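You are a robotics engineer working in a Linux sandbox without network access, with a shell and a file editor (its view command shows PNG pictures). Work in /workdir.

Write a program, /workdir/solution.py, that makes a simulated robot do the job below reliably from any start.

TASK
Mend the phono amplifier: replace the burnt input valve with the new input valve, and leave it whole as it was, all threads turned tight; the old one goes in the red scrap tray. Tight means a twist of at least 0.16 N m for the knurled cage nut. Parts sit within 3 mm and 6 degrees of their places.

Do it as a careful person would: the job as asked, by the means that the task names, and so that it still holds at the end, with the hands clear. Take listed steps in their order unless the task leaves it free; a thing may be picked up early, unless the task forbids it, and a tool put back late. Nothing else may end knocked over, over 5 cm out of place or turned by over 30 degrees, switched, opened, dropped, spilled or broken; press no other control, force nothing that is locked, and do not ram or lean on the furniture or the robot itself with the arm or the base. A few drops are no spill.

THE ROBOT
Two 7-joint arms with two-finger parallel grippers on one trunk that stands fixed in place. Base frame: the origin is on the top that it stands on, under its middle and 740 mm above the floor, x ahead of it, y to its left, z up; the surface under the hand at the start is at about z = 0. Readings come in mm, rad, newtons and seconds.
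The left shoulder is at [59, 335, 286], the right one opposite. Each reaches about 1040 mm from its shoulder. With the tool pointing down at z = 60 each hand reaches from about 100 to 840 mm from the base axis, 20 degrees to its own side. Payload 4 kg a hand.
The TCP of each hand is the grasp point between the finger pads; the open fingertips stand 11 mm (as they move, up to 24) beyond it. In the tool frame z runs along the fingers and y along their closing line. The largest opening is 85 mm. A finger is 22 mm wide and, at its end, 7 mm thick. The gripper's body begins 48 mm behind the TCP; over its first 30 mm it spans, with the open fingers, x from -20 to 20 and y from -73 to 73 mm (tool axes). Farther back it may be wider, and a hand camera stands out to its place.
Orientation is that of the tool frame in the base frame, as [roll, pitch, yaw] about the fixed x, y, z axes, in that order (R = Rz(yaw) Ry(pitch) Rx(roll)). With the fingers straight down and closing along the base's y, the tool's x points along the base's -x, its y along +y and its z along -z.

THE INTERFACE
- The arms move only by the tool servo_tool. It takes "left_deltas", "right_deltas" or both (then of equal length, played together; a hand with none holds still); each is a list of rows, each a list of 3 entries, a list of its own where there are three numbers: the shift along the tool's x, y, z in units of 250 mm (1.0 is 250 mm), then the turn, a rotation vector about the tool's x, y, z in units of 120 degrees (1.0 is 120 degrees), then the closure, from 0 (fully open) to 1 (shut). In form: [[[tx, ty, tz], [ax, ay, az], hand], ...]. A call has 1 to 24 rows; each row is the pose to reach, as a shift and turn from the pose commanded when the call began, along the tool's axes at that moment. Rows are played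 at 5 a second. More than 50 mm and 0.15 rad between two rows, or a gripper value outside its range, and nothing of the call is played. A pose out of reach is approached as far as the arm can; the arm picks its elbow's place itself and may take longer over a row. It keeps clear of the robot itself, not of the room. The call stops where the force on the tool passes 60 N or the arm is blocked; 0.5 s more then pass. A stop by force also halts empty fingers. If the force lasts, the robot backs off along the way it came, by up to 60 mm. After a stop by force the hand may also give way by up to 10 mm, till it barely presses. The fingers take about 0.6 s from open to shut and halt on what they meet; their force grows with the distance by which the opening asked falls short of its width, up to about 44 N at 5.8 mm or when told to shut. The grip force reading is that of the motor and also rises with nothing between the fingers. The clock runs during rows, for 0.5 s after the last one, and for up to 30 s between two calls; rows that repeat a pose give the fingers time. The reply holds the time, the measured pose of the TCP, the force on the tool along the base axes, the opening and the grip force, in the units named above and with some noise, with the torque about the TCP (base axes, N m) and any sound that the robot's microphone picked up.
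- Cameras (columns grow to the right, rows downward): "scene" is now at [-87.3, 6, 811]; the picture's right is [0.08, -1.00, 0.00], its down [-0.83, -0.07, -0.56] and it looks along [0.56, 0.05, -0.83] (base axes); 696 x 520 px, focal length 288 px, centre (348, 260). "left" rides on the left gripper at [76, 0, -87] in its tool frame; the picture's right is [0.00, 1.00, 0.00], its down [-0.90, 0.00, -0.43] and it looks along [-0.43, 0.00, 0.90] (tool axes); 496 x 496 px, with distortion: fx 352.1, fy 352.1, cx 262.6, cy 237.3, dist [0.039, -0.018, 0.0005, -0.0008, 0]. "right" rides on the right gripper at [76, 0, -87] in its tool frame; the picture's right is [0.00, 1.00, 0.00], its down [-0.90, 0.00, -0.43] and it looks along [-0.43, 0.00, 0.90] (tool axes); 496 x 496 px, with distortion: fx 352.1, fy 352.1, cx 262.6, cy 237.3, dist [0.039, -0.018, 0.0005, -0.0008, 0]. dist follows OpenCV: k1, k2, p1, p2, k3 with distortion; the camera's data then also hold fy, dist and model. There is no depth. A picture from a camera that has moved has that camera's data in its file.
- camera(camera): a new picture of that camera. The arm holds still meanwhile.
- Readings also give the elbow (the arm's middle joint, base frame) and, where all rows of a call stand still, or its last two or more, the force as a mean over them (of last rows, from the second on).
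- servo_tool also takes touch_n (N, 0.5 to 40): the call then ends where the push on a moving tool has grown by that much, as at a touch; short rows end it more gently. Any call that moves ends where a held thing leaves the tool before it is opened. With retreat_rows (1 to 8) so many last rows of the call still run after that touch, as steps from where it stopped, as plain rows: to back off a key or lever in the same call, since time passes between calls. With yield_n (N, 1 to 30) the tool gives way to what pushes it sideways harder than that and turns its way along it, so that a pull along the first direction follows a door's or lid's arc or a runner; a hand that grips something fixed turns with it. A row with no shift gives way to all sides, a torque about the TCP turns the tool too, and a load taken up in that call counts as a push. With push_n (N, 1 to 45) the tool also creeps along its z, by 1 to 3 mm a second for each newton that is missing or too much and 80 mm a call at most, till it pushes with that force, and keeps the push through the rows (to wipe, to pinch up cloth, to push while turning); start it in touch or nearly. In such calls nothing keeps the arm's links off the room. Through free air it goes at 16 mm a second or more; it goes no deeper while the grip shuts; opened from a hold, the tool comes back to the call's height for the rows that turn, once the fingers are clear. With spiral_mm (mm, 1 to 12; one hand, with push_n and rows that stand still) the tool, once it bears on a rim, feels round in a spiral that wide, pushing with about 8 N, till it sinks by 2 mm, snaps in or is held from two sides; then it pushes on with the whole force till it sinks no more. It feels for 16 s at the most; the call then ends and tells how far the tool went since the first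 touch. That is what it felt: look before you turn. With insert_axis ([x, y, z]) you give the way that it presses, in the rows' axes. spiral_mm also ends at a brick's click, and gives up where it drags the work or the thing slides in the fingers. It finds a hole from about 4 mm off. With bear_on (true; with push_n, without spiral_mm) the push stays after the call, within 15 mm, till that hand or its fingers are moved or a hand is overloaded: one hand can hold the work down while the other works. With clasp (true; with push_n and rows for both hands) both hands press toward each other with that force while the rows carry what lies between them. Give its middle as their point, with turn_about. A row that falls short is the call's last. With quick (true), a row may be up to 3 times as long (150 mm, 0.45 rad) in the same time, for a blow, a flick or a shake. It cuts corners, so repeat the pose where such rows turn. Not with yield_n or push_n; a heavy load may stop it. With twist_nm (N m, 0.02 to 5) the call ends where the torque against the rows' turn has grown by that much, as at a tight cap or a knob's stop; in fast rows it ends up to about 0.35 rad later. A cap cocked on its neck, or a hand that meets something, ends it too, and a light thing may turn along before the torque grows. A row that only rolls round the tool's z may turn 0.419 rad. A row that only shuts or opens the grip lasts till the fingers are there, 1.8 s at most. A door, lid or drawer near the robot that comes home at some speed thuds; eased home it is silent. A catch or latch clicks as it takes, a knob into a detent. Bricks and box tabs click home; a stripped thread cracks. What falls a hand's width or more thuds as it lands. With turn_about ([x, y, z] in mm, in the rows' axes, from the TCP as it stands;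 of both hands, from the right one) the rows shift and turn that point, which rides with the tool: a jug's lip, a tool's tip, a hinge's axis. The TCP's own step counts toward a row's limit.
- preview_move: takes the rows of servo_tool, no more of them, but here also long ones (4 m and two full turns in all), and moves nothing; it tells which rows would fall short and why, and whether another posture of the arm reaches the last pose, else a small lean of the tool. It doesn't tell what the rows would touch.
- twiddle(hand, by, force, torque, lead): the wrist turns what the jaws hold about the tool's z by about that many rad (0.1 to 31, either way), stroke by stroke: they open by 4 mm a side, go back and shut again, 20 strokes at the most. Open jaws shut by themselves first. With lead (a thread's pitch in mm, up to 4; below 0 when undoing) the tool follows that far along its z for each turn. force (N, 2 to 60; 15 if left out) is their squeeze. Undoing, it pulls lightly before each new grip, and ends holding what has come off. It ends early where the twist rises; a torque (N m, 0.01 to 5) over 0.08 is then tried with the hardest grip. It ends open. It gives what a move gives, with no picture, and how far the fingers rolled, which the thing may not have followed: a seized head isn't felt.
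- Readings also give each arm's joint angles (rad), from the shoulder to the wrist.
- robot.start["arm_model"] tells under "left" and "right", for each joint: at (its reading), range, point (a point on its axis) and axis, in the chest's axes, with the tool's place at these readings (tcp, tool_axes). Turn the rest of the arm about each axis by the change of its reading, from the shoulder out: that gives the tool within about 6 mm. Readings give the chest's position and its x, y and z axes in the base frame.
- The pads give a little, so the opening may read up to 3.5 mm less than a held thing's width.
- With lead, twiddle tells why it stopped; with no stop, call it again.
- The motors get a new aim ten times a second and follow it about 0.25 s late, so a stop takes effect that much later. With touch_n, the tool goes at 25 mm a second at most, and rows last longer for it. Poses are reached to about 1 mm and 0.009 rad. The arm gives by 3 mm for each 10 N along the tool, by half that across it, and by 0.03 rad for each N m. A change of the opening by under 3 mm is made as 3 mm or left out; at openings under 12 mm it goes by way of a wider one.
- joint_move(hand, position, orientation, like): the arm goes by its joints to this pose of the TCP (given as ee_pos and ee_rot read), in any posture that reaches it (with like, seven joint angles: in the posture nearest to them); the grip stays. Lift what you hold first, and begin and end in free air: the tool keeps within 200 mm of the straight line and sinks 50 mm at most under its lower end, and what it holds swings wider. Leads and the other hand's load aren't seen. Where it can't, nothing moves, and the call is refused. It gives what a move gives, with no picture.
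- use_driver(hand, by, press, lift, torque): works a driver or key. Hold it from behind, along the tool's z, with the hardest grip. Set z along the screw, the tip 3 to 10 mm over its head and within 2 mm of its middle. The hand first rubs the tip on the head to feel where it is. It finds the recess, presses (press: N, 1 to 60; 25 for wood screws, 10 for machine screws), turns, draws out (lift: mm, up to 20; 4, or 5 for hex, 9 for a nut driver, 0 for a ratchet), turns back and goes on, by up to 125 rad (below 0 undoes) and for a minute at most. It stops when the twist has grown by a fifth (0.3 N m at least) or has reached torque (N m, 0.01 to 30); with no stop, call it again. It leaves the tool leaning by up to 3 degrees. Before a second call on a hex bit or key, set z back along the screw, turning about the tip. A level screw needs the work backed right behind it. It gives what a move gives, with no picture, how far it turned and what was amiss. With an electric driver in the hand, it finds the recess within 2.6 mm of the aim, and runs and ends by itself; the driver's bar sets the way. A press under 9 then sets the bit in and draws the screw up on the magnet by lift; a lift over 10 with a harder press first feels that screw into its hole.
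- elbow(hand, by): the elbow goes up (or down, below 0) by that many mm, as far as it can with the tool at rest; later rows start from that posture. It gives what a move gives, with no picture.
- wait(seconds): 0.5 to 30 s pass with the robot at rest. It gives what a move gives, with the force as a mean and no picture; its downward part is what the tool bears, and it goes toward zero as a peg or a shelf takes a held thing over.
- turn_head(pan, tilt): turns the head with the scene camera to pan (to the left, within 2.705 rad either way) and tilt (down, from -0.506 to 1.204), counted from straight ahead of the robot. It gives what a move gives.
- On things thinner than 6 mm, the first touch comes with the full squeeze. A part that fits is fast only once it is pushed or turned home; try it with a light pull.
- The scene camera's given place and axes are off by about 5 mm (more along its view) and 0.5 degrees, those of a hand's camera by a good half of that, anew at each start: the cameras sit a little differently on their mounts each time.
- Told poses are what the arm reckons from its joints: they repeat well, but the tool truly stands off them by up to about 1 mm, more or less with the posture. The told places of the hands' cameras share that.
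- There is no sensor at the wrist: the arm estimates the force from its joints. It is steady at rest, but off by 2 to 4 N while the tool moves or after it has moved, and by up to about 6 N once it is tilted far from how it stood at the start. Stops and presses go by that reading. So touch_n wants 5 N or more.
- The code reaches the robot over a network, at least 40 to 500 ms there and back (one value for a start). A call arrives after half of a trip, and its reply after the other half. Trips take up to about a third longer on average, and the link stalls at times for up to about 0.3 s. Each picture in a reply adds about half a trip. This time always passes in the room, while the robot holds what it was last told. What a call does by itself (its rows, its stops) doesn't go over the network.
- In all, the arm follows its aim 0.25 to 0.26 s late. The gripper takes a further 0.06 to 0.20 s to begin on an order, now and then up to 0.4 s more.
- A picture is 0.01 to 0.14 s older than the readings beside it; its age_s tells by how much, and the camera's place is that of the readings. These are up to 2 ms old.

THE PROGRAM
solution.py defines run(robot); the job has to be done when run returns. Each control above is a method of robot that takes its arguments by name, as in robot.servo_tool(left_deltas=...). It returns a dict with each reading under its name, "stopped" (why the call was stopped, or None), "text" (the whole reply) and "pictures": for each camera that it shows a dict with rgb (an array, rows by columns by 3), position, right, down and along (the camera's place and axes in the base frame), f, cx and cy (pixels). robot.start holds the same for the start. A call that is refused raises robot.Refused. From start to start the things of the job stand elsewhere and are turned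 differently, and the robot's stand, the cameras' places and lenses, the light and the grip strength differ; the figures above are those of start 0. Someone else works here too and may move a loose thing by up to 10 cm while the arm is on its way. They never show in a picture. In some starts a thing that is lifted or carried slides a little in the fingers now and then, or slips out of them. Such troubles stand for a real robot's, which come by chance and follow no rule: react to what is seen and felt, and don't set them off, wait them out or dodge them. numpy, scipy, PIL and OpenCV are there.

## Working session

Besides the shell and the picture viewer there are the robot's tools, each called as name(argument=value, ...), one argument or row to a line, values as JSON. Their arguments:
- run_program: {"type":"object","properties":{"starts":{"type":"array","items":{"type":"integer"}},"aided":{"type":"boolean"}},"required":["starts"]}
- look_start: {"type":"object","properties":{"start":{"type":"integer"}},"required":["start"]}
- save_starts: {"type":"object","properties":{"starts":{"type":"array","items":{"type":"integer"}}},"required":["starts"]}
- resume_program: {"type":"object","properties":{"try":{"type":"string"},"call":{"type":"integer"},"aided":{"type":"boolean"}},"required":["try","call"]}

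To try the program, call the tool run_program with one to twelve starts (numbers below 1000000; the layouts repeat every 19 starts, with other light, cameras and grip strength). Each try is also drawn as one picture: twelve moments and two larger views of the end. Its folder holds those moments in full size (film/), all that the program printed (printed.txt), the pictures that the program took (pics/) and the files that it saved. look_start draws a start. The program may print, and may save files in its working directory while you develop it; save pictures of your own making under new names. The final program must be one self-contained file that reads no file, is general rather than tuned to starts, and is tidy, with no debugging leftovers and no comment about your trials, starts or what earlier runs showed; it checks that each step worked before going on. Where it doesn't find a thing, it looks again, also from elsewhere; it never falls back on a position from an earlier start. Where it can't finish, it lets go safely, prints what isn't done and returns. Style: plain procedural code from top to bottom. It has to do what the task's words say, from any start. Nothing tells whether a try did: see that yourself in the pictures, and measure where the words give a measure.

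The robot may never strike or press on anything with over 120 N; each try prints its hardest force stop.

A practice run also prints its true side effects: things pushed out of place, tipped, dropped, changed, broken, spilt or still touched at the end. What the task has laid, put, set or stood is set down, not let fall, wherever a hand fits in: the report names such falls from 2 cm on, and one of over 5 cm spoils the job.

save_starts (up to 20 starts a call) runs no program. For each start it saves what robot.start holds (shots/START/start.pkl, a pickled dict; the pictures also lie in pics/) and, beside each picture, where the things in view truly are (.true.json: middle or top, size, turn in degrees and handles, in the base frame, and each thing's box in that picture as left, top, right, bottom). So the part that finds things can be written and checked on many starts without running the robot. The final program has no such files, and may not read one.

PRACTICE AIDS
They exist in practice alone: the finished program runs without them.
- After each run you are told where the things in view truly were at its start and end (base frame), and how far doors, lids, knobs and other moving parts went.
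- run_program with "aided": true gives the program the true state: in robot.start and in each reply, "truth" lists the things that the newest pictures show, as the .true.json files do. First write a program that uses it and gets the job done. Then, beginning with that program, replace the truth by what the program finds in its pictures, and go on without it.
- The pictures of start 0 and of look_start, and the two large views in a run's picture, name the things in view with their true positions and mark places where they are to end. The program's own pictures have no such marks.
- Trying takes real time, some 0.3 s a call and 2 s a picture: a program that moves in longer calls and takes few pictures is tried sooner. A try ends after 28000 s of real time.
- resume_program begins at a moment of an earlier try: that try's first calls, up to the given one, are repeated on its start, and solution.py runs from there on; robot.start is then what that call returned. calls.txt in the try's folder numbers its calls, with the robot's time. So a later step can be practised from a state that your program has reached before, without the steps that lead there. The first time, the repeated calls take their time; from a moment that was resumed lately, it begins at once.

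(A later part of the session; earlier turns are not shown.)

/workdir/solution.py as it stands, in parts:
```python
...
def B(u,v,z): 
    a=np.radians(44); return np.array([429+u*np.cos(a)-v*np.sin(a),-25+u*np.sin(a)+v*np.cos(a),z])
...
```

View /tmp/m.png

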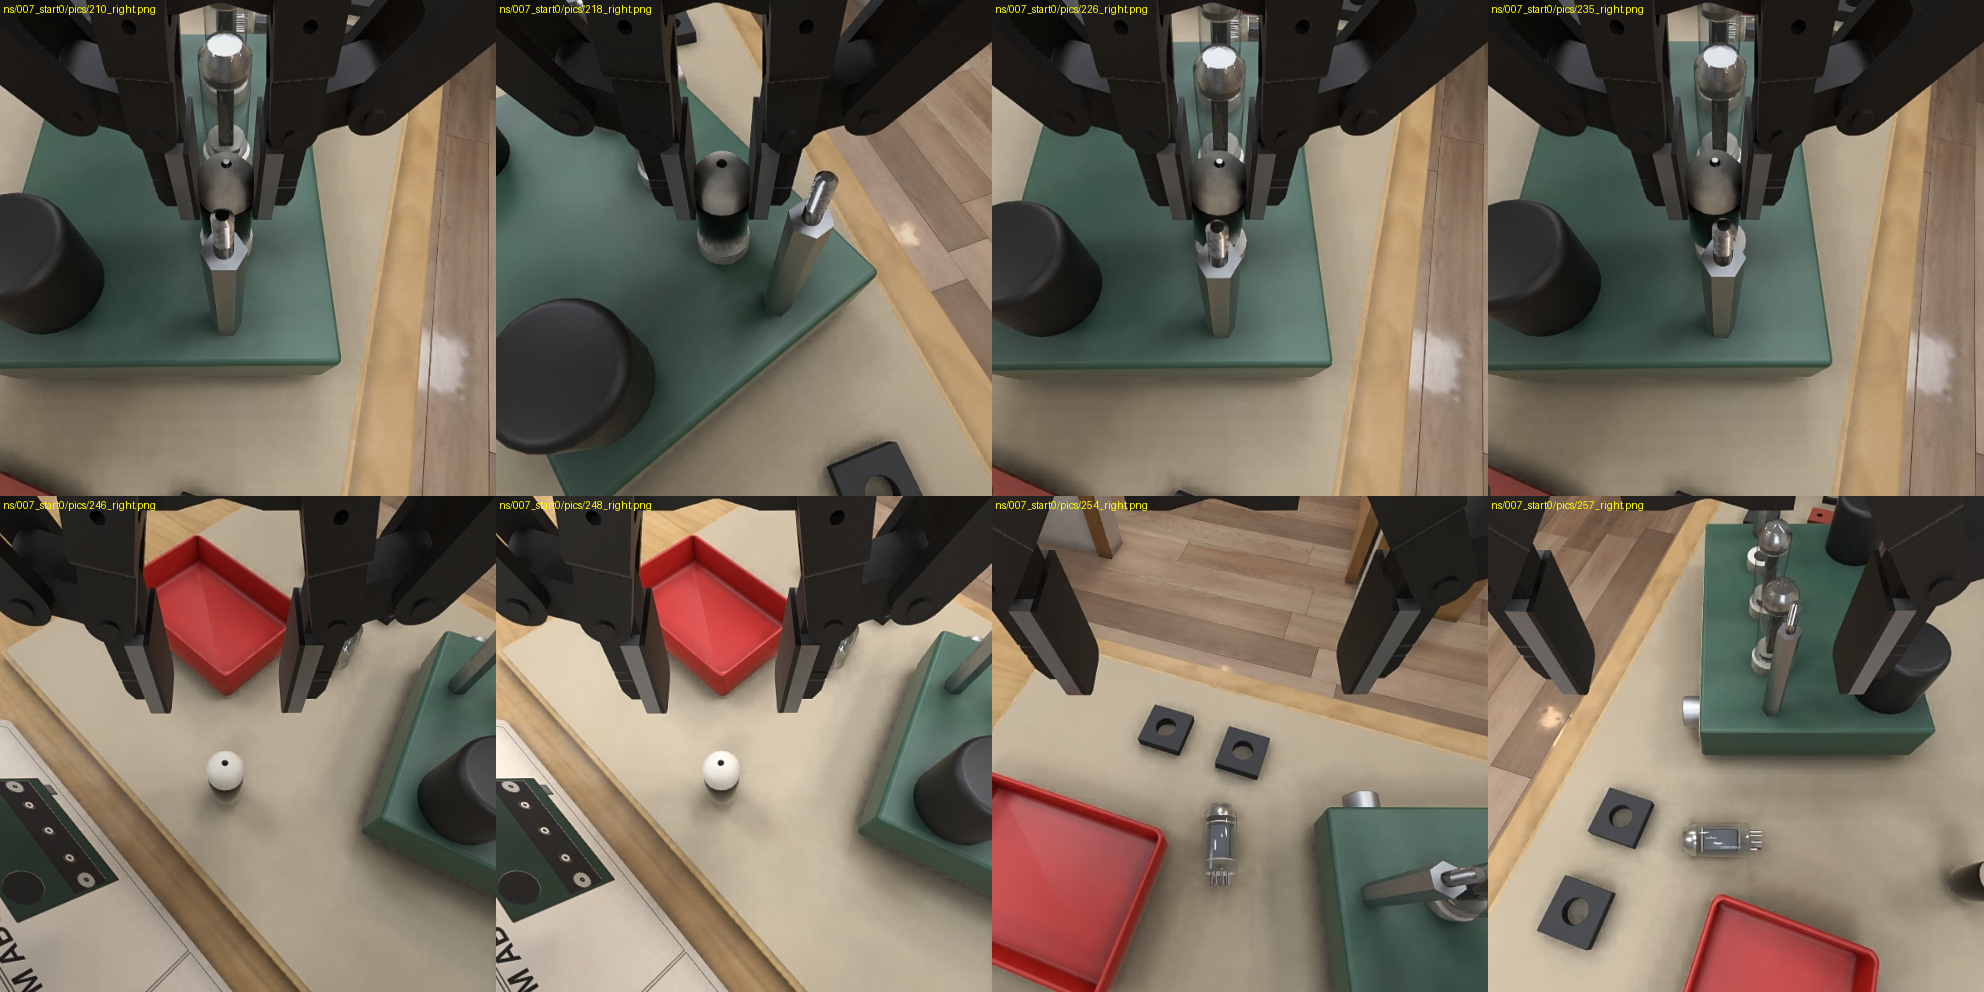

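```bash
cd /workdir/dev; df -h /workdir | tail -1; cat > p1_motion.py <<'E'
import cv2
import numpy as np
from scipy import ndimage
from scipy.spatial.transform import Rotation

HANDS = ("left", "right")
SHOULDER = {"left": np.array([59.0, 335.0, 286.0]), "right": np.array([59.0, -335.0, 286.0])}
UPPER_ARM, FOREARM, WRIST_TO_TCP = 421.0, 314.0, 309.0
FULL_WIDTH = 85.3
FLIP = np.diag([-1.0, 1.0, -1.0, 1.0])
state = {}


class Trouble(Exception):
    """A step went wrong in a way that a fresh look and another attempt may mend."""


def frame(x=0.0, y=0.0, z=0.0, yaw=0.0, pitch=0.0, roll=0.0):
    (cy, cp, cr), (sy, sp, sr) = np.cos([yaw, pitch, roll]), np.sin([yaw, pitch, roll])
    return np.array([[cy * cp, cy * sp * sr - sy * cr, cy * sp * cr + sy * sr, x],
                     [sy * cp, sy * sp * sr + cy * cr, sy * sp * cr - cy * sr, y],
                     [-sp, cp * sr, cp * cr, z],
                     [0.0, 0.0, 0.0, 1.0]])


def unframe(T):
    return np.array([*T[:3, 3], np.arctan2(T[1, 0], T[0, 0]), -np.arcsin(np.clip(T[2, 0], -1, 1)),
                     np.arctan2(T[2, 1], T[2, 2])])


def apply(T, points):
    return np.asarray(points, float) @ T[:3, :3].T + T[:3, 3]


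def inverse(T):
    return np.linalg.inv(T)


def raised(T, height):
    return frame(z=height) @ T


def at_height(T, z):
    return raised(T, z - T[2, 3])


def wrap(angle):
    return (angle + np.pi) % (2 * np.pi) - np.pi


def gap(A, B):
    """Distance and angle between two poses."""
    cosine = (np.trace(A[:3, :3].T @ B[:3, :3]) - 1) / 2
    return np.linalg.norm(A[:3, 3] - B[:3, 3]), np.arccos(np.clip(cosine, -1, 1))


def call(control, **arguments):
    reply = getattr(state["robot"], control)(**arguments)
    state["reading"] = {**state["reading"], **reply}
    return reply


def reading(hand, name):
    return state["reading"][f"{hand}_{name}"]


def tool(hand):
    roll, pitch, yaw = reading(hand, "ee_rot")
    return frame(*reading(hand, "ee_pos"), yaw, pitch, roll)


def posture(hand, T):
    """Shoulder-to-wrist distance and the three wrist angles, with the elbow on top."""
    along = T[:3, 2]
    reach = T[:3, 3] - WRIST_TO_TCP * along - SHOULDER[hand]
    span, bearing = np.linalg.norm(reach), np.arctan2(reach[1], reach[0])
    bend = np.arccos(np.clip((span ** 2 + FOREARM ** 2 - UPPER_ARM ** 2) / (2 * span * FOREARM), -1, 1))
    slope = np.arcsin(reach[2] / span) - bend
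    fore = np.array([np.cos(slope) * np.cos(bearing), np.cos(slope) * np.sin(bearing), np.sin(slope)])
    hinge = np.array([-np.sin(bearing), np.cos(bearing), 0.0])
    pivot = np.cross(fore, along)
    return (span, np.arctan2(np.cross(hinge, pivot) @ fore, hinge @ pivot), np.arccos(np.clip(fore @ along, -1, 1)),
            np.arctan2(-pivot @ T[:3, 0], -pivot @ T[:3, 1]))


def ease(hand, T):
    """How far a pose is from the arm's limits: below 0 out of reach, 1 comfortable."""
    span, q5, q6, q7 = posture(hand, T)
    return min(1.0, (span - 255) / 60, (724 - span) / 70, (1.9 - abs(q5)) / 0.5, (1.95 - q6) / 0.3,
               (q6 - 0.15) / 0.2, (2.8 - abs(q7)) / 0.8)


def bearing_of(hand, T):
    offset = T[:3, 3] - WRIST_TO_TCP * T[:3, 2] - SHOULDER[hand]
    return np.arctan2(offset[1], offset[0])


def closure(width):
    return float(np.clip(1 - width / FULL_WIDTH, 0, 1))


def row(D, hand):
    turn = Rotation.from_matrix(D[:3, :3]).as_rotvec()
    return [(D[:3, 3] / 250).tolist(), (turn / np.radians(120)).tolist(), state["closure"][hand]]


def play(hand, steps, **options):
    """Plays poses given in the tool's present frame."""
    return call("servo_tool", **{f"{hand}_deltas": [row(D, hand) for D in steps]}, **options)


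def move(hand, goal, stride=45.0, **options):
    """Goes straight to a pose, turning the way round that keeps the wrist inside its range."""
    for _ in range(6):
        here = tool(hand)
        a, b = unframe(here @ FLIP), unframe(goal @ FLIP)
        change = b - a
        roll_change = posture(hand, goal)[3] - reading(hand, "joint angles")[6]
        expected = roll_change + bearing_of(hand, goal) - bearing_of(hand, here)
        near = gap(here, goal)[0] < 100 and gap(here, goal)[1] < 0.05
        change[3] = wrap(change[3]) if near else expected + wrap(change[3] - expected)
        count = int(max(np.linalg.norm(change[:3]) / stride, np.abs(change[3:]).sum() / 0.14)) + 1
        steps = [inverse(here) @ frame(*(a + change * (i + 1) / count)) @ FLIP for i in range(min(count, 24))]
        reply = play(hand, steps, **options)
        if count <= 24 or reply["stopped"]:
            break
    return reply


def settle(hand, goal, tolerance=0.3, tries=5, **options):
    """Moves to a pose and corrects what is left over."""
    for _ in range(tries):
        distance, angle = gap(tool(hand), goal)
        if distance < tolerance and angle < tolerance / 100:
            break
        if move(hand, goal, **options)["stopped"]:
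            break
    return gap(tool(hand), goal)[0]


def set_jaws(hand, width):
    state["closure"][hand] = closure(width)
    play(hand, [np.eye(4)])
    return reading(hand, "width")


def tip_reach(width):
    """How far the fingertips stand beyond the TCP at an opening."""
    return float(np.interp(width, [0, 20, 30, 40, 54, 60, 85], [24.3, 24.2, 23.5, 22.4, 20.2, 18.9, 11.0]))
E
cat > dbg.py <<'E'


import pickle, time
DBG={'n':0,'log':open('log.txt','w')}
def log(*a):
    print(*a,file=DBG['log'],flush=True)
def r1(v): return np.round(np.asarray(v,float),1).tolist()
def show(h,tag=''):
    r=state['reading']; u=unframe(tool(h)@FLIP)
    ex=[l for l in r['text'].split('\n') if l and not l.startswith(('left_','right_','clock','chest','head pan')) and 'joints allow' not in l]
    log(tag,'t%.1f'%r['clock'],h[0],r1(u[:3]),r1(np.degrees(u[3:])),'F',r[h+'_force'],'T',r[h+'_wrist_torque'],'w',r[h+'_width'],'gf',r[h+'_gripper_force'],'q',np.round(r[h+'_joint angles'][2:],2).tolist(),[e[:200] for e in ex] or '')
def snap(c,tag=''):
    r=call('camera',camera=c); P=r['pictures'][c]; DBG['n']+=1
    nm='s%03d_%s_%s'%(DBG['n'],c,tag)
    cv2.imwrite(nm+'.png',P['rgb'][:,:,::-1])
    pickle.dump({'pic':{k:v for k,v in P.items() if k!='rgb'},'r':{k:v for k,v in r.items() if k!='pictures'}},open(nm+'.pkl','wb'))
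    return P
def truth(name):
    return [t for t in state['reading'].get('truth',[]) if name in t['name'] and 'centre' in t]
def tr(*names):
    for n in names:
        for t in truth(n): log('    TRUE',t['name'],t['centre'],t.get('yaw'),t.get('tilt'),t.get('foot_top_z'))
def init(robot):
    state.update(robot=robot,reading=dict(robot.start),closure={h:closure(robot.start[h+'_width']-(4 if robot.start[h+'_gripper_force']>5 else 0)) for h in HANDS})
def TD(x,y,z,yaw=0,pitch=0): return frame(x,y,z,yaw,pitch)@FLIP
def home(h):
    s=1 if h=='left' else -1
    move(h,at_height(tool(h),max(tool(h)[2,3],380)))
    move(h,TD(290,s*590,400,s*np.radians(48)+np.pi)); 
E
cat > e1.py <<'E'
def roll(h,ang,rise=0,**k):
    n=int(np.ceil(abs(ang)/0.41))
    rows=[[[0,0,-rise*(i+1)/n/250],[0,0,ang*(i+1)/n/np.radians(120)],state['closure'][h]] for i in range(n)]
    return call('servo_tool',**{h+'_deltas':rows},**k)
def run(robot):
    init(robot)
    for h in HANDS:
        home(h); show(h,'home'); log(posture(h,tool(h)))
        call('elbow',hand=h,by=150); show(h,'elbow'); log(posture(h,tool(h)))
    snap('scene')
    h='right'; a=np.radians(62.6)
    A=lambda u,v,z,yaw=0: frame(467.7,-70.2,0,a)@TD(u,v,z,yaw)
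    move(h,A(-88,0,300,np.pi)); show(h,'over'); log(posture(h,tool(h)))
    set_jaws(h,34)
    G=A(-88,0,175,np.pi); y0=bearing_of(h,G)+np.pi-2.6
    G=TD(*G[:3,3],y0)
    for i in range(6): move(h,G); show(h,'conv'); log(gap(tool(h),G))
    G=at_height(G,154)
    for i in range(4): move(h,G); show(h,'conv'); log(gap(tool(h),G))
    for k in range(8):
        set_jaws(h,18); show(h,'grip')
        roll(h,-5.2,0.0); show(h,'turn')
        play(h,[frame(z=-0.6)]); show(h,'rise')
        if k>=6:
            play(h,[frame(z=-3)]); show(h,'pull')
            play(h,[frame(z=3)]);
        set_jaws(h,32); show(h,'open')
        roll(h,5.2); show(h,'back')
        if k in (0,3,6,7): snap(h,'nut'); tr('nut')
E
cat p1_motion.py dbg.py e1.py > ../solution.py
```

```text
/dev/vda        252G  1.5G   80G   2% /
```

run_program(
  starts=[0],
  aided=true,
)

```text
start 0: the program ran to its end; ended at 155 s after 68 calls; force stops 0; side effects: none; picture: runs/008_start0/film.png
truly, at the start (base frame, mm): phono amplifier chassis middle [448.0, -60.0, 74.0], turned 63.0 degrees; valve retainer bar middle [468.0, -70.0, 119.0], turned 63.0 degrees; valve cage middle [468.0, -70.0, 93.0], turned 63.0 degrees; output valve middle [468.0, -70.0, 87.0], turned 63.0 degrees; output valve middle [491.0, -26.0, 87.0], turned 63.0 degrees; new input valve middle [574.0, 61.0, 21.0], turned 63.0 degrees; valve shield middle [445.0, -115.0, 85.0], turned 63.0 degrees; knurled cage nut middle [427.0, -148.0, 134.0], turned 63.0 degrees; knurled cage nut middle [508.0, 8.0, 134.0], turned 63.0 degrees; red scrap tray top [606.0, 166.0, 15.0], turned 44.0 degrees; phono amplifier leaflet middle [296.0, 240.0, 133.0], turned 44.0 degrees; scrap tray middle [606.0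, 166.0, 25.0], turned 44.0 degrees; beige work board middle [429.0, -25.0, 10.0], turned 44.0 degrees; synth lead plug middle [678.0, 349.0, 7.0], turned 45.0 degrees
truly, at the end (base frame, mm): phono amplifier chassis middle [448.0, -60.0, 74.0], turned 63.0 degrees; valve retainer bar middle [467.0, -71.0, 119.0], turned 63.0 degrees; valve cage middle [467.0, -71.0, 93.0], turned 63.0 degrees; output valve middle [467.0, -70.0, 87.0], turned 63.0 degrees; output valve middle [490.0, -26.0, 87.0], turned 63.0 degrees; new input valve middle [574.0, 61.0, 21.0], turned 63.0 degrees; valve shield middle [444.0, -115.0, 85.0], turned 63.0 degrees; knurled cage nut middle [427.0, -149.0, 139.0], turned -18.0 degrees; knurled cage nut middle [508.0, 8.0, 134.0], turned 63.0 degrees; red scrap tray top [606.0, 166.0, 15.0], turned 44.0 degrees; beige work board middle [429.0, -25.0, 10.0], turned 44.0 degrees; phono amplifier leaflet middle [296.0, 240.0, 133.0], turned 44.0 degrees; scrap tray middle [606.0, 166.0, 25.0], turned 44.0 degrees
```

```bash
cd /workdir; cat runs/008_start0/log.txt | cut -c1-230
```

```text
home t4.3 l [364.2, 358.7, 387.6] [-57.7, -0.4, 0.2] F [0.5, -1.4, 0.6] T [0.36, 0.14, 0.02] w 85.3 gf 0.0 q [-2.23, 1.61, 0.79, 2.05, 3.06] ['left hand out of reach, approached as far as the arm can: row 8 (row 8: joint 6, 7 at i
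(np.float64(510.9597709345939), np.float64(-0.004546186628436951), np.float64(1.531571070512222), np.float64(-2.051764968250521))
elbow t5.7 l [363.4, 357.6, 387.9] [-57.7, -0.0, -0.0] F [1.3, -0.7, 0.3] T [0.23, 0.25, 0.02] w 85.3 gf 0.2 q [-2.22, 1.6, 0.78, 2.05, 3.06] ['left hand out of reach, approached as far as the arm can: row 1']
(np.float64(511.93432825256036), np.float64(-0.0001914080367838976), np.float64(1.5392576006082697), np.float64(-2.059691811826986))
home t14.7 r [289.9, -589.3, 399.5] [131.7, -0.1, 0.0] F [-0.6, -0.5, 1.4] T [0.02, 0.17, -0.09] w 85.3 gf 0.1 q [0.54, 1.5, -0.04, 1.58, 0.06] 
(np.float64(544.8991761337554), np.float64(-0.0005728008116885195), np.float64(1.581012290695083), np.float64(0.009921033612258356))
elbow t16.1 r [290.0, -588.9, 399.7] [132.0, -0.0, 0.1] F [-0.4, -0.3, 1.9] T [-0.01, 0.19, -0.09] w 85.3 gf 0.0 q [0.54, 1.5, -0.04, 1.58, 0.06] ['right hand out of reach, approached as far as the arm can: row 1']
(np.float64(544.5211096879667), np.float64(-0.0015926761289143969), np.float64(1.579465120674768), np.float64(0.00683053773313814))
over t21.4 r [427.1, -149.9, 299.6] [-117.6, -0.4, 0.0] F [-1.1, -0.4, 0.1] T [-0.03, -0.18, -0.04] w 85.3 gf 0.1 q [-0.17, 1.58, 0.05, 1.31, 0.58] 
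(np.float64(524.5851356503716), np.float64(-0.0047108058405288585), np.float64(1.3069382404886754), np.float64(-0.6184236222744389))
conv t29.2 r [427.4, -148.4, 175.4] [58.0, -0.2, 0.3] F [0.9, -0.4, 0.7] T [-0.01, 0.16, 0.22] w 34.3 gf 0.1 q [-1.12, 1.81, 0.66, 1.1, 3.06] 
(np.float64(0.45194886411876756), np.float64(0.0057699267920312235))
conv t30.4 r [427.1, -148.3, 174.9] [57.8, -0.1, -0.4] F [-0.7, 0.2, 0.9] T [-0.08, -0.07, 0.14] w 34.3 gf 0.1 q [-1.14, 1.81, 0.69, 1.12, 3.02] 
(np.float64(0.14580781046129357), np.float64(0.007239640454480799))
conv t31.6 r [427.2, -148.1, 175.0] [57.8, 0.2, -0.0] F [0.1, 0.4, 1.8] T [-0.09, 0.05, 0.08] w 34.3 gf 0.1 q [-1.16, 1.8, 0.7, 1.13, 3.02] 
(np.float64(0.22776673723055843), np.float64(0.004611515212472618))
conv t32.9 r [427.2, -148.4, 175.0] [58.3, -0.2, 0.3] F [-0.7, 1.3, 1.2] T [-0.21, -0.08, 0.11] w 34.3 gf 0.0 q [-1.2, 1.81, 0.73, 1.15, 3.0] 
(np.float64(0.07228659202545698), np.float64(0.009294360967391335))
conv t34.0 r [427.1, -148.3, 175.1] [57.8, 0.1, -0.0] F [-1.0, 0.3, 1.2] T [-0.08, -0.07, 0.16] w 34.3 gf 0.2 q [-1.23, 1.8, 0.75, 1.17, 2.97] 
(np.float64(0.14580781046129357), np.float64(0.0030140043166185498))
conv t35.4 r [427.1, -148.3, 175.0] [57.8, 0.1, -0.0] F [-1.1, 0.4, 1.1] T [-0.1, -0.07, 0.16] w 34.3 gf 0.0 q [-1.23, 1.8, 0.75, 1.17, 2.97] 
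(np.float64(0.10611275885357825), np.float64(0.0030140043166185498))
conv t36.7 r [427.3, -148.3, 153.3] [58.2, -0.1, -0.2] F [-1.7, 0.7, 0.2] T [-0.12, -0.15, 0.22] w 34.3 gf 0.1 q [-1.25, 1.84, 0.84, 1.15, 2.9] 
(np.float64(0.7073134679780263), np.float64(0.006303891398483848))
conv t37.9 r [427.4, -148.5, 154.5] [57.6, 0.1, 0.1] F [-0.3, 0.1, 0.3] T [-0.1, 0.06, 0.11] w 34.3 gf 0.2 q [-1.25, 1.83, 0.83, 1.16, 2.9] 
(np.float64(0.5645414044847136), np.float64(0.005812231040387607))
conv t39.1 r [427.5, -148.6, 154.5] [58.1, 0.1, 0.1] F [0.2, 0.5, 0.4] T [-0.11, 0.1, 0.13] w 34.3 gf 0.0 q [-1.25, 1.83, 0.83, 1.16, 2.91] 
(np.float64(0.6423958523937634), np.float64(0.0037770995660613964))
conv t40.3 r [427.0, -148.1, 153.4] [58.2, -0.5, -0.0] F [-0.3, 1.7, -0.4] T [-0.25, -0.04, 0.0] w 34.3 gf 0.0 q [-1.25, 1.85, 0.84, 1.15, 2.9] 
(np.float64(0.6729377847892429), np.float64(0.01020744128711432))
grip t42.0 r [427.0, -147.9, 153.6] [58.1, -0.6, 0.0] F [-0.7, -0.2, 1.0] T [0.03, -0.02, 0.01] w 24.0 gf 37.6 q [-1.25, 1.85, 0.84, 1.15, 2.9] 
turn t44.9 r [426.9, -148.0, 153.8] [94.5, -0.1, -0.5] F [1.6, -1.4, 0.5] T [0.04, 0.08, 0.08] w 24.0 gf 38.4 q [-2.09, 1.85, 1.37, 2.05, 3.06] ['right hand out of reach, approached as far as the arm can: row 2 (row 2: joint 6, 7 
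rise t46.1 r [426.9, -148.0, 153.8] [94.5, -0.1, -0.5] F [1.7, -1.2, 0.5] T [0.01, 0.14, 0.07] w 24.0 gf 37.9 q [-2.09, 1.85, 1.37, 2.05, 3.06] 
open t47.4 r [426.0, -147.3, 153.9] [94.5, -0.1, -0.5] F [-1.9, 0.0, 0.3] T [0.06, -0.14, 0.12] w 31.6 gf 0.0 q [-2.09, 1.85, 1.37, 2.05, 3.06] 
back t52.3 r [425.7, -147.5, 153.9] [156.5, 0.2, -0.2] F [0.4, 2.0, 0.2] T [-0.37, 0.16, 0.03] w 31.6 gf 0.1 q [1.43, 1.9, -0.87, 1.24, 0.01] 
    TRUE knurled cage nut [427.0, -148.0, 134.0] 99.0 0 [128.0, 140.0]
    TRUE knurled cage nut [508.0, 8.0, 134.0] 63.0 0 [128.0, 140.0]
grip t54.7 r [425.9, -147.7, 154.2] [156.6, 0.1, -0.3] F [0.6, 2.3, 0.0] T [-0.39, 0.22, 0.03] w 23.2 gf 33.9 q [1.43, 1.9, -0.87, 1.24, 0.01] 
turn t59.3 r [426.9, -147.3, 155.2] [94.7, -0.8, -0.6] F [-3.2, 3.7, 0.8] T [0.16, -0.18, -0.04] w 21.9 gf 22.9 q [-2.1, 1.85, 1.37, 2.05, 3.07] 
rise t60.5 r [426.9, -147.3, 155.2] [94.7, -0.8, -0.6] F [-3.3, 3.7, 0.9] T [0.15, -0.22, -0.03] w 21.9 gf 23.0 q [-2.1, 1.85, 1.37, 2.05, 3.07] 
open t61.9 r [425.9, -148.3, 155.0] [94.7, -0.3, -0.7] F [-0.3, 1.6, 2.1] T [-0.2, 0.02, 0.08] w 31.6 gf 0.0 q [-2.09, 1.86, 1.37, 2.05, 3.06] 
back t66.8 r [425.4, -147.0, 154.6] [156.6, 0.4, -0.5] F [0.5, 1.2, 1.4] T [-0.25, 0.34, 0.21] w 31.6 gf 0.0 q [1.44, 1.91, -0.88, 1.24, 0.02] 
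grip t68.4 r [425.6, -147.5, 154.8] [156.7, 0.4, -0.4] F [0.3, 1.1, 1.5] T [-0.24, 0.37, 0.19] w 24.0 gf 34.6 q [1.44, 1.91, -0.87, 1.24, 0.02] 
turn t73.0 r [426.9, -147.2, 156.0] [94.4, -0.4, -0.4] F [-0.3, 1.9, 2.6] T [-0.04, -0.06, 0.04] w 23.5 gf 33.8 q [-2.1, 1.85, 1.37, 2.05, 3.06] 
rise t74.2 r [426.9, -147.1, 156.0] [94.3, -0.3, -0.4] F [1.5, 1.7, 2.9] T [-0.02, -0.1, 0.01] w 23.5 gf 34.2 q [-2.09, 1.84, 1.37, 2.05, 3.06] 
open t75.6 r [425.8, -147.5, 155.0] [94.8, -0.3, -0.4] F [-0.1, 1.4, 1.1] T [-0.21, 0.13, 0.06] w 31.6 gf 0.1 q [-2.09, 1.85, 1.37, 2.05, 3.06] 
back t80.3 r [425.8, -146.7, 155.5] [156.3, 0.3, -0.3] F [-1.0, 0.7, 0.0] T [-0.17, -0.06, 0.09] w 31.6 gf 0.0 q [1.44, 1.9, -0.87, 1.25, 0.0] 
grip t81.7 r [425.4, -147.5, 155.4] [156.4, 0.2, -0.2] F [-2.3, -0.4, 0.6] T [-0.03, -0.23, 0.06] w 23.5 gf 33.8 q [1.43, 1.9, -0.87, 1.25, 0.01] 
turn t86.3 r [426.4, -147.2, 156.2] [94.5, -0.6, -0.5] F [0.1, 2.9, 2.9] T [0.07, 0.1, -0.04] w 21.9 gf 24.9 q [-2.1, 1.85, 1.37, 2.05, 3.06] 
rise t87.5 r [426.3, -147.2, 156.2] [94.4, -0.4, -0.6] F [2.5, 2.7, 1.5] T [0.1, -0.01, -0.04] w 21.9 gf 25.3 q [-2.09, 1.85, 1.37, 2.05, 3.06] 
open t88.9 r [425.7, -147.6, 156.0] [94.4, -0.4, -0.1] F [-0.9, 1.2, 0.9] T [0.03, 0.0, -0.03] w 31.6 gf 0.0 q [-2.09, 1.85, 1.36, 2.05, 3.06] 
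back t93.6 r [425.8, -147.1, 156.5] [156.7, 0.4, -0.4] F [-1.8, 1.8, -0.6] T [-0.34, -0.06, -0.1] w 31.6 gf 0.1 q [1.44, 1.9, -0.87, 1.24, 0.01] 
    TRUE knurled cage nut [427.0, -148.0, 136.0] -108.0 0 [130.0, 142.0]
    TRUE knurled cage nut [508.0, 8.0, 134.0] 63.0 0 [128.0, 140.0]
grip t96.0 r [425.7, -147.7, 156.5] [156.5, 0.3, -0.3] F [-1.9, 0.2, 2.3] T [-0.13, 0.02, -0.07] w 24.0 gf 34.5 q [1.44, 1.9, -0.87, 1.24, 0.01] 
turn t100.7 r [426.7, -147.7, 157.6] [94.5, -0.4, -0.6] F [-1.8, 2.9, 3.1] T [-0.26, -0.02, -0.09] w 23.5 gf 33.4 q [-2.1, 1.85, 1.37, 2.05, 3.06] 
rise t101.8 r [426.7, -147.6, 157.6] [94.5, -0.3, -0.5] F [1.3, 2.8, 2.3] T [-0.25, -0.09, -0.07] w 23.5 gf 34.2 q [-2.09, 1.85, 1.36, 2.05, 3.06] 
open t103.2 r [425.7, -147.5, 156.5] [94.5, -0.3, -0.5] F [-2.6, 1.1, -0.3] T [-0.2, -0.22, 0.01] w 31.6 gf 0.0 q [-2.09, 1.85, 1.36, 2.05, 3.06] 
back t108.0 r [425.8, -147.7, 157.0] [156.7, 0.2, -0.6] F [-0.7, 0.4, 0.9] T [-0.15, -0.05, 0.12] w 31.6 gf 0.1 q [1.44, 1.9, -0.87, 1.25, 0.02] 
grip t109.7 r [425.9, -147.8, 157.0] [156.8, 0.1, -0.6] F [-0.9, 0.7, 1.3] T [-0.17, -0.08, 0.13] w 23.5 gf 33.8 q [1.44, 1.9, -0.87, 1.25, 0.02] 
turn t114.3 r [426.6, -147.2, 157.6] [94.3, -0.6, -0.5] F [-0.9, 2.3, 2.0] T [0.18, -0.27, 0.02] w 21.9 gf 24.9 q [-2.1, 1.85, 1.36, 2.05, 3.06] 
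rise t115.4 r [426.6, -147.2, 157.6] [94.2, -0.5, -0.6] F [0.3, 2.1, 2.6] T [0.16, -0.33, 0.0] w 21.9 gf 25.1 q [-2.1, 1.85, 1.36, 2.05, 3.06] 
open t116.9 r [425.1, -147.5, 157.1] [94.7, -0.0, -0.6] F [-0.3, -0.1, 1.0] T [0.18, -0.09, 0.09] w 31.6 gf 0.1 q [-2.09, 1.85, 1.36, 2.05, 3.06] 
back t121.7 r [425.9, -147.1, 156.9] [156.5, 0.4, -0.3] F [-1.3, -0.1, 0.3] T [-0.09, 0.01, 0.12] w 31.6 gf 0.1 q [1.44, 1.9, -0.87, 1.25, 0.01] 
grip t123.0 r [425.6, -147.8, 157.0] [156.7, 0.3, -0.3] F [-1.5, -0.3, 0.5] T [-0.07, 0.02, 0.1] w 24.0 gf 34.0 q [1.44, 1.9, -0.87, 1.25, 0.01] 
turn t127.7 r [426.5, -147.5, 158.3] [94.5, -0.5, -0.5] F [-3.4, 3.5, 1.2] T [-0.09, -0.08, -0.07] w 23.5 gf 34.1 q [-2.1, 1.85, 1.36, 2.05, 3.06] 
rise t128.9 r [426.5, -147.5, 158.3] [94.5, -0.5, -0.5] F [-3.1, 3.4, 1.3] T [-0.06, -0.09, -0.08] w 23.5 gf 34.0 q [-2.1, 1.85, 1.36, 2.05, 3.06] 
pull t130.1 r [426.5, -147.5, 158.3] [94.5, -0.4, -0.4] F [-1.4, 4.2, -4.9] T [-0.05, -0.11, -0.07] w 23.5 gf 33.4 q [-2.1, 1.84, 1.36, 2.05, 3.06] 
open t132.7 r [425.7, -147.6, 157.0] [94.4, -0.4, -0.5] F [1.1, 1.8, 1.1] T [-0.25, 0.32, 0.05] w 31.6 gf 0.0 q [-2.09, 1.85, 1.36, 2.04, 3.06] 
back t137.5 r [425.8, -147.3, 157.9] [156.4, 0.3, -0.3] F [-1.6, 2.1, -0.3] T [-0.37, -0.21, 0.0] w 31.6 gf 0.1 q [1.44, 1.9, -0.87, 1.25, 0.0] 
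    TRUE knurled cage nut [427.0, -148.0, 138.0] 57.0 0 [132.0, 144.0]
    TRUE knurled cage nut [508.0, 8.0, 134.0] 63.0 0 [128.0, 140.0]
grip t139.6 r [425.7, -147.7, 158.0] [156.5, 0.2, -0.3] F [-1.6, 2.2, -0.3] T [-0.37, -0.21, 0.01] w 23.5 gf 34.4 q [1.44, 1.9, -0.87, 1.25, 0.01] 
turn t144.2 r [426.6, -147.5, 158.7] [94.7, -0.5, -0.6] F [-0.9, 2.5, 1.1] T [0.11, 0.08, 0.17] w 21.9 gf 23.6 q [-2.1, 1.85, 1.36, 2.05, 3.07] 
rise t145.4 r [426.5, -147.5, 158.7] [94.6, -0.4, -0.7] F [1.5, 2.2, 2.3] T [0.11, -0.01, 0.18] w 21.9 gf 23.3 q [-2.1, 1.85, 1.36, 2.05, 3.06] 
pull t146.6 r [426.5, -147.5, 158.7] [94.5, -0.4, -0.7] F [3.2, 2.9, -4.0] T [0.12, -0.09, 0.15] w 21.9 gf 22.9 q [-2.09, 1.85, 1.36, 2.05, 3.06] 
open t149.2 r [425.5, -147.8, 157.6] [94.5, -0.3, -0.2] F [-0.9, 0.4, 0.4] T [0.02, -0.1, 0.24] w 31.6 gf 0.1 q [-2.09, 1.84, 1.36, 2.05, 3.06] 
back t153.9 r [426.2, -147.3, 158.4] [156.5, 0.5, -0.4] F [-1.3, 0.0, -0.1] T [-0.04, -0.14, -0.03] w 31.6 gf 0.0 q [1.44, 1.9, -0.87, 1.25, 0.01] 
    TRUE knurled cage nut [427.0, -149.0, 139.0] -18.0 0 [133.0, 145.0]
    TRUE knurled cage nut [508.0, 8.0, 134.0] 63.0 0 [128.0, 140.0]
```

```bash
cd /workdir/dev; sed -i 's/np.arctan2(-pivot @ T\[:3, 0\], -pivot @ T\[:3, 1\]))/np.arctan2(pivot @ T[:3, 0], -pivot @ T[:3, 1]))/' p1_motion.py
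cat > e2.py <<'E'
def run(robot):
    init(robot); t0=time.time()
    T={}
    def upd():
        for t in state['reading'].get('truth',[]):
            if 'centre' in t and 'yaw' in t: T[t['name']]=t
    upd()
    for h in HANDS:
        home(h); show(h,'home')
    call('turn_head',pan=0.0,tilt=1.0)
    snap('scene','home'); upd()
    F=lambda n,z=0: frame(*T[n]['centre'][:2],z,np.radians(T[n]['yaw']))
    A=F('valve cage')
    h=max(HANDS,key=lambda h:min(ease(h,TD(*apply(A,[u,0,z]),bearing_of(h,A@FLIP)+np.pi)) for u in(-88,88) for z in (150,240))+0.01*(h=='left'))
    def view(h,P,z,yaw,tag):
        G=frame(P[0],P[1],z,yaw)@frame(76-0.27*(z+87-P[2]))@FLIP
        if ease(h,G)<0: log('skip',tag,posture(h,G)); return
        if gap(tool(h),G)[0]>150: move(h,at_height(tool(h),max(z,tool(h)[2,3]))); move(h,at_height(G,max(z,tool(h)[2,3])))
        move(h,G); show(h,tag); log('   ',np.round(posture(h,G),2)); snap(h,tag); upd()
    c=apply(A,[0,0,128]); ya=np.radians(T['valve cage']['yaw'])
    ys=sorted([ya+k*np.pi/2 for k in range(4)],key=lambda y:posture(h,TD(c[0],c[1],220,y))[3])
    view(h,c,300,ys[1],'amphigh')
    for y in ys: view(h,c,180 if abs(np.sin(y-ya))<0.5 else 235,y,'amp')
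    B=F('beige work board')
    for u in (-230,0,230):
        P=apply(B,[u,0,11])
        view(h,P,310,bearing_of(h,TD(*P))+np.pi,'survey')
    if 'new input valve' in T:
        P=np.array(T['new input valve']['centre'])
        h2=max(HANDS,key=lambda k:ease(k,TD(P[0],P[1],150,bearing_of(k,TD(*P))+np.pi))+0.5*(k==h))
        if h2!=h: home(h)
        b=bearing_of(h2,TD(*P))+np.pi
        view(h2,P,300,b,'valvehigh')
        view(h2,P,160,b,'valve')
        view(h2,P,160,b+1.5,'valve')
    print('real',round(time.time()-t0),round(t0)%10000)
E
cat p1_motion.py dbg.py e2.py > ../solution.py
```

```text
(no output)
```

run_program(
  starts=[1,2,3,4,5,10],
  aided=true,
)

```text
start 1: the program ran to its end; ended at 61 s after 67 calls; force stops 0; side effects: none; picture: runs/009_start1/film.png
truly, at the start (base frame, mm): phono amplifier chassis middle [460.0, -13.0, 74.0], turned 52.0 degrees; valve retainer bar middle [478.0, -27.0, 119.0], turned 52.0 degrees; valve cage middle [478.0, -27.0, 93.0], turned 52.0 degrees; output valve middle [477.0, -27.0, 87.0], turned 52.0 degrees; output valve middle [508.0, 12.0, 87.0], turned 52.0 degrees; new input valve middle [305.0, -73.0, 21.0], turned -163.0 degrees; valve shield middle [447.0, -66.0, 85.0], turned 52.0 degrees; knurled cage nut middle [423.0, -96.0, 134.0], turned 52.0 degrees; knurled cage nut middle [532.0, 42.0, 134.0], turned 52.0 degrees; burnt input valve middle [447.0, -66.0, 81.0], turned 52.0 degrees; red scrap tray top [599.0, 173.0, 15.0], turned 44.0 degrees; phono amplifier leaflet middle [273.0, 266.0, 133.0], turned 51.0 degrees; beige work board middle [422.0, -18.0, 10.0], turned 44.0 degrees
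truly, at the end (base frame, mm): phono amplifier chassis middle [460.0, -13.0, 74.0], turned 52.0 degrees; valve retainer bar middle [478.0, -27.0, 119.0], turned 52.0 degrees; valve cage middle [478.0, -27.0, 93.0], turned 52.0 degrees; output valve middle [477.0, -27.0, 87.0], turned 52.0 degrees; output valve middle [508.0, 12.0, 87.0], turned 52.0 degrees; new input valve middle [305.0, -73.0, 21.0], turned -163.0 degrees; valve shield middle [447.0, -66.0, 85.0], turned 52.0 degrees; knurled cage nut middle [423.0, -96.0, 134.0], turned 52.0 degrees; knurled cage nut middle [532.0, 42.0, 134.0], turned 52.0 degrees; red scrap tray top [599.0, 173.0, 15.0], turned 44.0 degrees; phono amplifier leaflet middle [273.0, 266.0, 133.0], turned 51.0 degrees; beige work board middle [422.0, -18.0, 10.0], turned 44.0 degrees; scrap tray middle [599.0, 173.0, 25.0], turned 44.0 degrees
real 68 5090

start 2: the program ran to its end; ended at 79 s after 64 calls; force stops 0; side effects: none; picture: runs/009_start2/film.png
truly, at the start (base frame, mm): phono amplifier chassis middle [301.0, -133.0, 74.0], turned 8.0 degrees; valve retainer bar middle [304.0, -155.0, 119.0], turned 8.0 degrees; valve cage middle [304.0, -155.0, 93.0], turned 8.0 degrees; output valve middle [304.0, -155.0, 87.0], turned 8.0 degrees; output valve middle [354.0, -148.0, 87.0], turned 8.0 degrees; new input valve middle [501.0, -75.0, 21.0], turned 173.0 degrees; valve shield middle [255.0, -162.0, 85.0], turned 8.0 degrees; knurled cage nut middle [217.0, -168.0, 134.0], turned 8.0 degrees; knurled cage nut middle [391.0, -142.0, 134.0], turned 8.0 degrees; burnt input valve middle [255.0, -162.0, 81.0], turned 8.0 degrees; red scrap tray top [611.0, 173.0, 15.0], turned 46.0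 degrees; beige work board middle [440.0, -23.0, 10.0], turned 46.0 degrees; scrap tray middle [611.0, 173.0, 25.0], turned 46.0 degrees; phono amplifier leaflet middle [200.0, 203.0, 133.0], turned 48.0 degrees
truly, at the end (base frame, mm): phono amplifier chassis middle [301.0, -133.0, 74.0], turned 8.0 degrees; valve retainer bar middle [304.0, -155.0, 119.0], turned 8.0 degrees; valve cage middle [304.0, -155.0, 93.0], turned 8.0 degrees; output valve middle [304.0, -155.0, 87.0], turned 8.0 degrees; output valve middle [354.0, -148.0, 87.0], turned 8.0 degrees; new input valve middle [501.0, -75.0, 21.0], turned 173.0 degrees; valve shield middle [255.0, -162.0, 85.0], turned 8.0 degrees; knurled cage nut middle [217.0, -168.0, 134.0], turned 8.0 degrees; knurled cage nut middle [391.0, -142.0, 134.0], turned 8.0 degrees; red scrap tray top [611.0, 173.0, 15.0], turned 46.0 degrees; phono amplifier leaflet middle [200.0, 203.0, 133.0], turned 48.0 degrees; beige work board middle [440.0, -23.0, 10.0], turned 46.0 degrees; scrap tray middle [611.0, 173.0, 25.0], turned 46.0 degrees
real 79 5095

start 3: the program ran to its end; ended at 75 s after 75 calls; force stops 0; side effects: none; picture: runs/009_start3/film.png
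truly, at the start (base frame, mm): phono amplifier chassis middle [526.0, 36.0, 74.0], turned 89.0 degrees; valve retainer bar middle [548.0, 35.0, 119.0], turned 89.0 degrees; valve cage middle [548.0, 35.0, 93.0], turned 89.0 degrees; output valve middle [548.0, 35.0, 87.0], turned 89.0 degrees; output valve middle [549.0, 85.0, 87.0], turned 89.0 degrees; new input valve middle [570.0, 198.0, 21.0], turned -60.0 degrees; valve shield middle [547.0, -15.0, 85.0], turned 89.0 degrees; knurled cage nut middle [546.0, -53.0, 134.0], turned 89.0 degrees; knurled cage nut middle [549.0, 123.0, 134.0], turned 89.0 degrees; red scrap tray top [515.0, 346.0, 15.0], turned 90.0 degrees; phono amplifier leaflet middle [219.0, -6.0, 133.0], turned 88.0 degrees; beige work board middle [530.0, 86.0, 10.0], turned 90.0 degrees
truly, at the end (base frame, mm): phono amplifier chassis middle [526.0, 36.0, 74.0], turned 89.0 degrees; valve retainer bar middle [548.0, 35.0, 119.0], turned 89.0 degrees; valve cage middle [548.0, 35.0, 93.0], turned 89.0 degrees; output valve middle [548.0, 35.0, 87.0], turned 89.0 degrees; output valve middle [549.0, 85.0, 87.0], turned 89.0 degrees; new input valve middle [570.0, 198.0, 21.0], turned -60.0 degrees; valve shield middle [547.0, -15.0, 85.0], turned 89.0 degrees; knurled cage nut middle [546.0, -53.0, 134.0], turned 89.0 degrees; knurled cage nut middle [549.0, 123.0, 134.0], turned 89.0 degrees; red scrap tray top [515.0, 346.0, 15.0], turned 90.0 degrees; beige work board middle [530.0, 86.0, 10.0], turned 90.0 degrees; phono amplifier leaflet middle [219.0, -6.0, 133.0], turned 88.0 degrees; scrap tray middle [515.0, 346.0, 25.0], turned 90.0 degrees; band t-shirt middle [252.0, -407.0, 39.0], its own corners (two of the hem, then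 the upper outer ends) [[189.0, -433.0, 1.0], [240.0, -386.0, 1.0], [351.0, -423.0, 1.0], [272.0, -448.0, 1.0]], the middle of its top edge [270.0, -427.0, 73.0], 15% lying open
real 76 5106

start 4: the program ran to its end; ended at 65 s after 39 calls; force stops 0; side effects: none; picture: runs/009_start4/film.png
truly, at the start (base frame, mm): phono amplifier chassis middle [458.0, -110.0, 74.0], turned 165.0 degrees; valve retainer bar middle [464.0, -89.0, 119.0], turned 165.0 degrees; valve cage middle [464.0, -89.0, 93.0], turned 165.0 degrees; output valve middle [464.0, -89.0, 87.0], turned 165.0 degrees; output valve middle [416.0, -77.0, 87.0], turned 165.0 degrees; new input valve middle [544.0, 15.0, 21.0], turned 42.0 degrees; valve shield middle [512.0, -102.0, 85.0], turned 165.0 degrees; knurled cage nut middle [549.0, -111.0, 134.0], turned 165.0 degrees; knurled cage nut middle [379.0, -67.0, 134.0], turned 165.0 degrees; red scrap tray top [220.0, 158.0, 15.0], turned 134.0 degrees; beige work board middle [413.0, -17.0, 10.0], turned 134.0 degrees; scrap tray middle [220.0, 158.0, 25.0], turned 134.0 degrees; phono amplifier leaflet middle [185.0, -208.0, 133.0], turned 130.0 degrees
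truly, at the end (base frame, mm): phono amplifier chassis middle [458.0, -110.0, 74.0], turned 165.0 degrees; valve retainer bar middle [464.0, -89.0, 119.0], turned 165.0 degrees; valve cage middle [464.0, -89.0, 93.0], turned 165.0 degrees; output valve middle [464.0, -89.0, 87.0], turned 165.0 degrees; output valve middle [416.0, -77.0, 87.0], turned 165.0 degrees; new input valve middle [544.0, 15.0, 21.0], turned 42.0 degrees; valve shield middle [512.0, -102.0, 85.0], turned 165.0 degrees; knurled cage nut middle [549.0, -111.0, 134.0], turned 165.0 degrees; knurled cage nut middle [379.0, -67.0, 134.0], turned 165.0 degrees; red scrap tray top [220.0, 158.0, 15.0], turned 134.0 degrees; beige work board middle [413.0, -17.0, 10.0], turned 134.0 degrees; scrap tray middle [220.0, 158.0, 25.0], turned 134.0 degrees; phono amplifier leaflet middle [185.0, -208.0, 133.0], turned 130.0 degrees
real 65 5111

start 5: the program ran to its end; ended at 51 s after 63 calls; force stops 0; side effects: none; picture: runs/009_start5/film.png
truly, at the start (base frame, mm): phono amplifier chassis middle [305.0, -158.0, 74.0], turned 37.0 degrees; valve cage middle [318.0, -176.0, 93.0], turned 37.0 degrees; output valve middle [358.0, -145.0, 87.0], turned 37.0 degrees; new input valve middle [428.0, 42.0, 21.0], turned 120.0 degrees; valve shield middle [278.0, -206.0, 85.0], turned 37.0 degrees; knurled cage nut middle [248.0, -229.0, 134.0], turned 37.0 degrees; knurled cage nut middle [388.0, -122.0, 134.0], turned 37.0 degrees; red scrap tray top [590.0, 164.0, 15.0], turned 44.0 degrees; beige work board middle [414.0, -28.0, 10.0], turned 44.0 degrees; scrap tray middle [590.0, 164.0, 25.0], turned 44.0 degrees
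truly, at the end (base frame, mm): phono amplifier chassis middle [305.0, -158.0, 74.0], turned 37.0 degrees; valve retainer bar middle [318.0, -176.0, 119.0], turned 37.0 degrees; valve cage middle [318.0, -176.0, 93.0], turned 37.0 degrees; output valve middle [318.0, -176.0, 87.0], turned 37.0 degrees; output valve middle [358.0, -145.0, 87.0], turned 37.0 degrees; new input valve middle [428.0, 42.0, 21.0], turned 120.0 degrees; valve shield middle [278.0, -206.0, 85.0], turned 37.0 degrees; knurled cage nut middle [248.0, -229.0, 134.0], turned 37.0 degrees; knurled cage nut middle [388.0, -122.0, 134.0], turned 37.0 degrees; red scrap tray top [590.0, 164.0, 15.0], turned 44.0 degrees; phono amplifier leaflet middle [237.0, 253.0, 133.0], turned 45.0 degrees; beige work board middle [414.0, -28.0, 10.0], turned 44.0 degrees; scrap tray middle [590.0, 164.0, 25.0], turned 44.0 degrees
real 59 5094

start 10: the program ran to its end; ended at 52 s after 59 calls; force stops 0; side effects: none; picture: runs/009_start10/film.png
truly, at the start (base frame, mm): phono amplifier chassis middle [424.0, -26.0, 74.0], turned 156.0 degrees; valve retainer bar middle [433.0, -6.0, 119.0], turned 156.0 degrees; valve cage middle [433.0, -6.0, 93.0], turned 156.0 degrees; output valve middle [432.0, -6.0, 87.0], turned 156.0 degrees; output valve middle [387.0, 15.0, 87.0], turned 156.0 degrees; new input valve middle [356.0, 216.0, 21.0], turned 156.0 degrees; valve shield middle [478.0, -26.0, 85.0], turned 156.0 degrees; knurled cage nut middle [513.0, -41.0, 134.0], turned 156.0 degrees; knurled cage nut middle [352.0, 30.0, 134.0], turned 156.0 degrees; red scrap tray top [164.0, 179.0, 15.0], turned 136.0 degrees; phono amplifier leaflet middle [225.0, -250.0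, 133.0], turned 135.0 degrees; scrap tray middle [164.0, 179.0, 25.0], turned 136.0 degrees; beige work board middle [363.0, 10.0, 10.0], turned 136.0 degrees
truly, at the end (base frame, mm): phono amplifier chassis middle [424.0, -26.0, 74.0], turned 156.0 degrees; valve retainer bar middle [433.0, -6.0, 119.0], turned 156.0 degrees; valve cage middle [433.0, -6.0, 93.0], turned 156.0 degrees; output valve middle [432.0, -6.0, 87.0], turned 156.0 degrees; output valve middle [387.0, 15.0, 87.0], turned 156.0 degrees; new input valve middle [356.0, 216.0, 21.0], turned 156.0 degrees; valve shield middle [478.0, -26.0, 85.0], turned 156.0 degrees; knurled cage nut middle [513.0, -41.0, 134.0], turned 156.0 degrees; knurled cage nut middle [352.0, 30.0, 134.0], turned 156.0 degrees; red scrap tray top [164.0, 179.0, 15.0], turned 136.0 degrees; beige work board middle [363.0, 10.0, 10.0], turned 136.0 degrees; scrap tray middle [164.0, 179.0, 25.0], turned 136.0 degrees; band t-shirt middle [537.0, -534.0, 39.0], its own corners (two of the hem, then the upper outer ends) [[511.0, -597.0, 1.0], [513.0, -528.0, 1.0], [618.0, -475.0, 1.0], [580.0, -549.0, 1.0]], the middle of its top edge [564.0, -535.0, 73.0], 15% lying open; synth lead plug middle [5.0, 254.0, 7.0], turned 135.0 degrees
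real 58 5094
```

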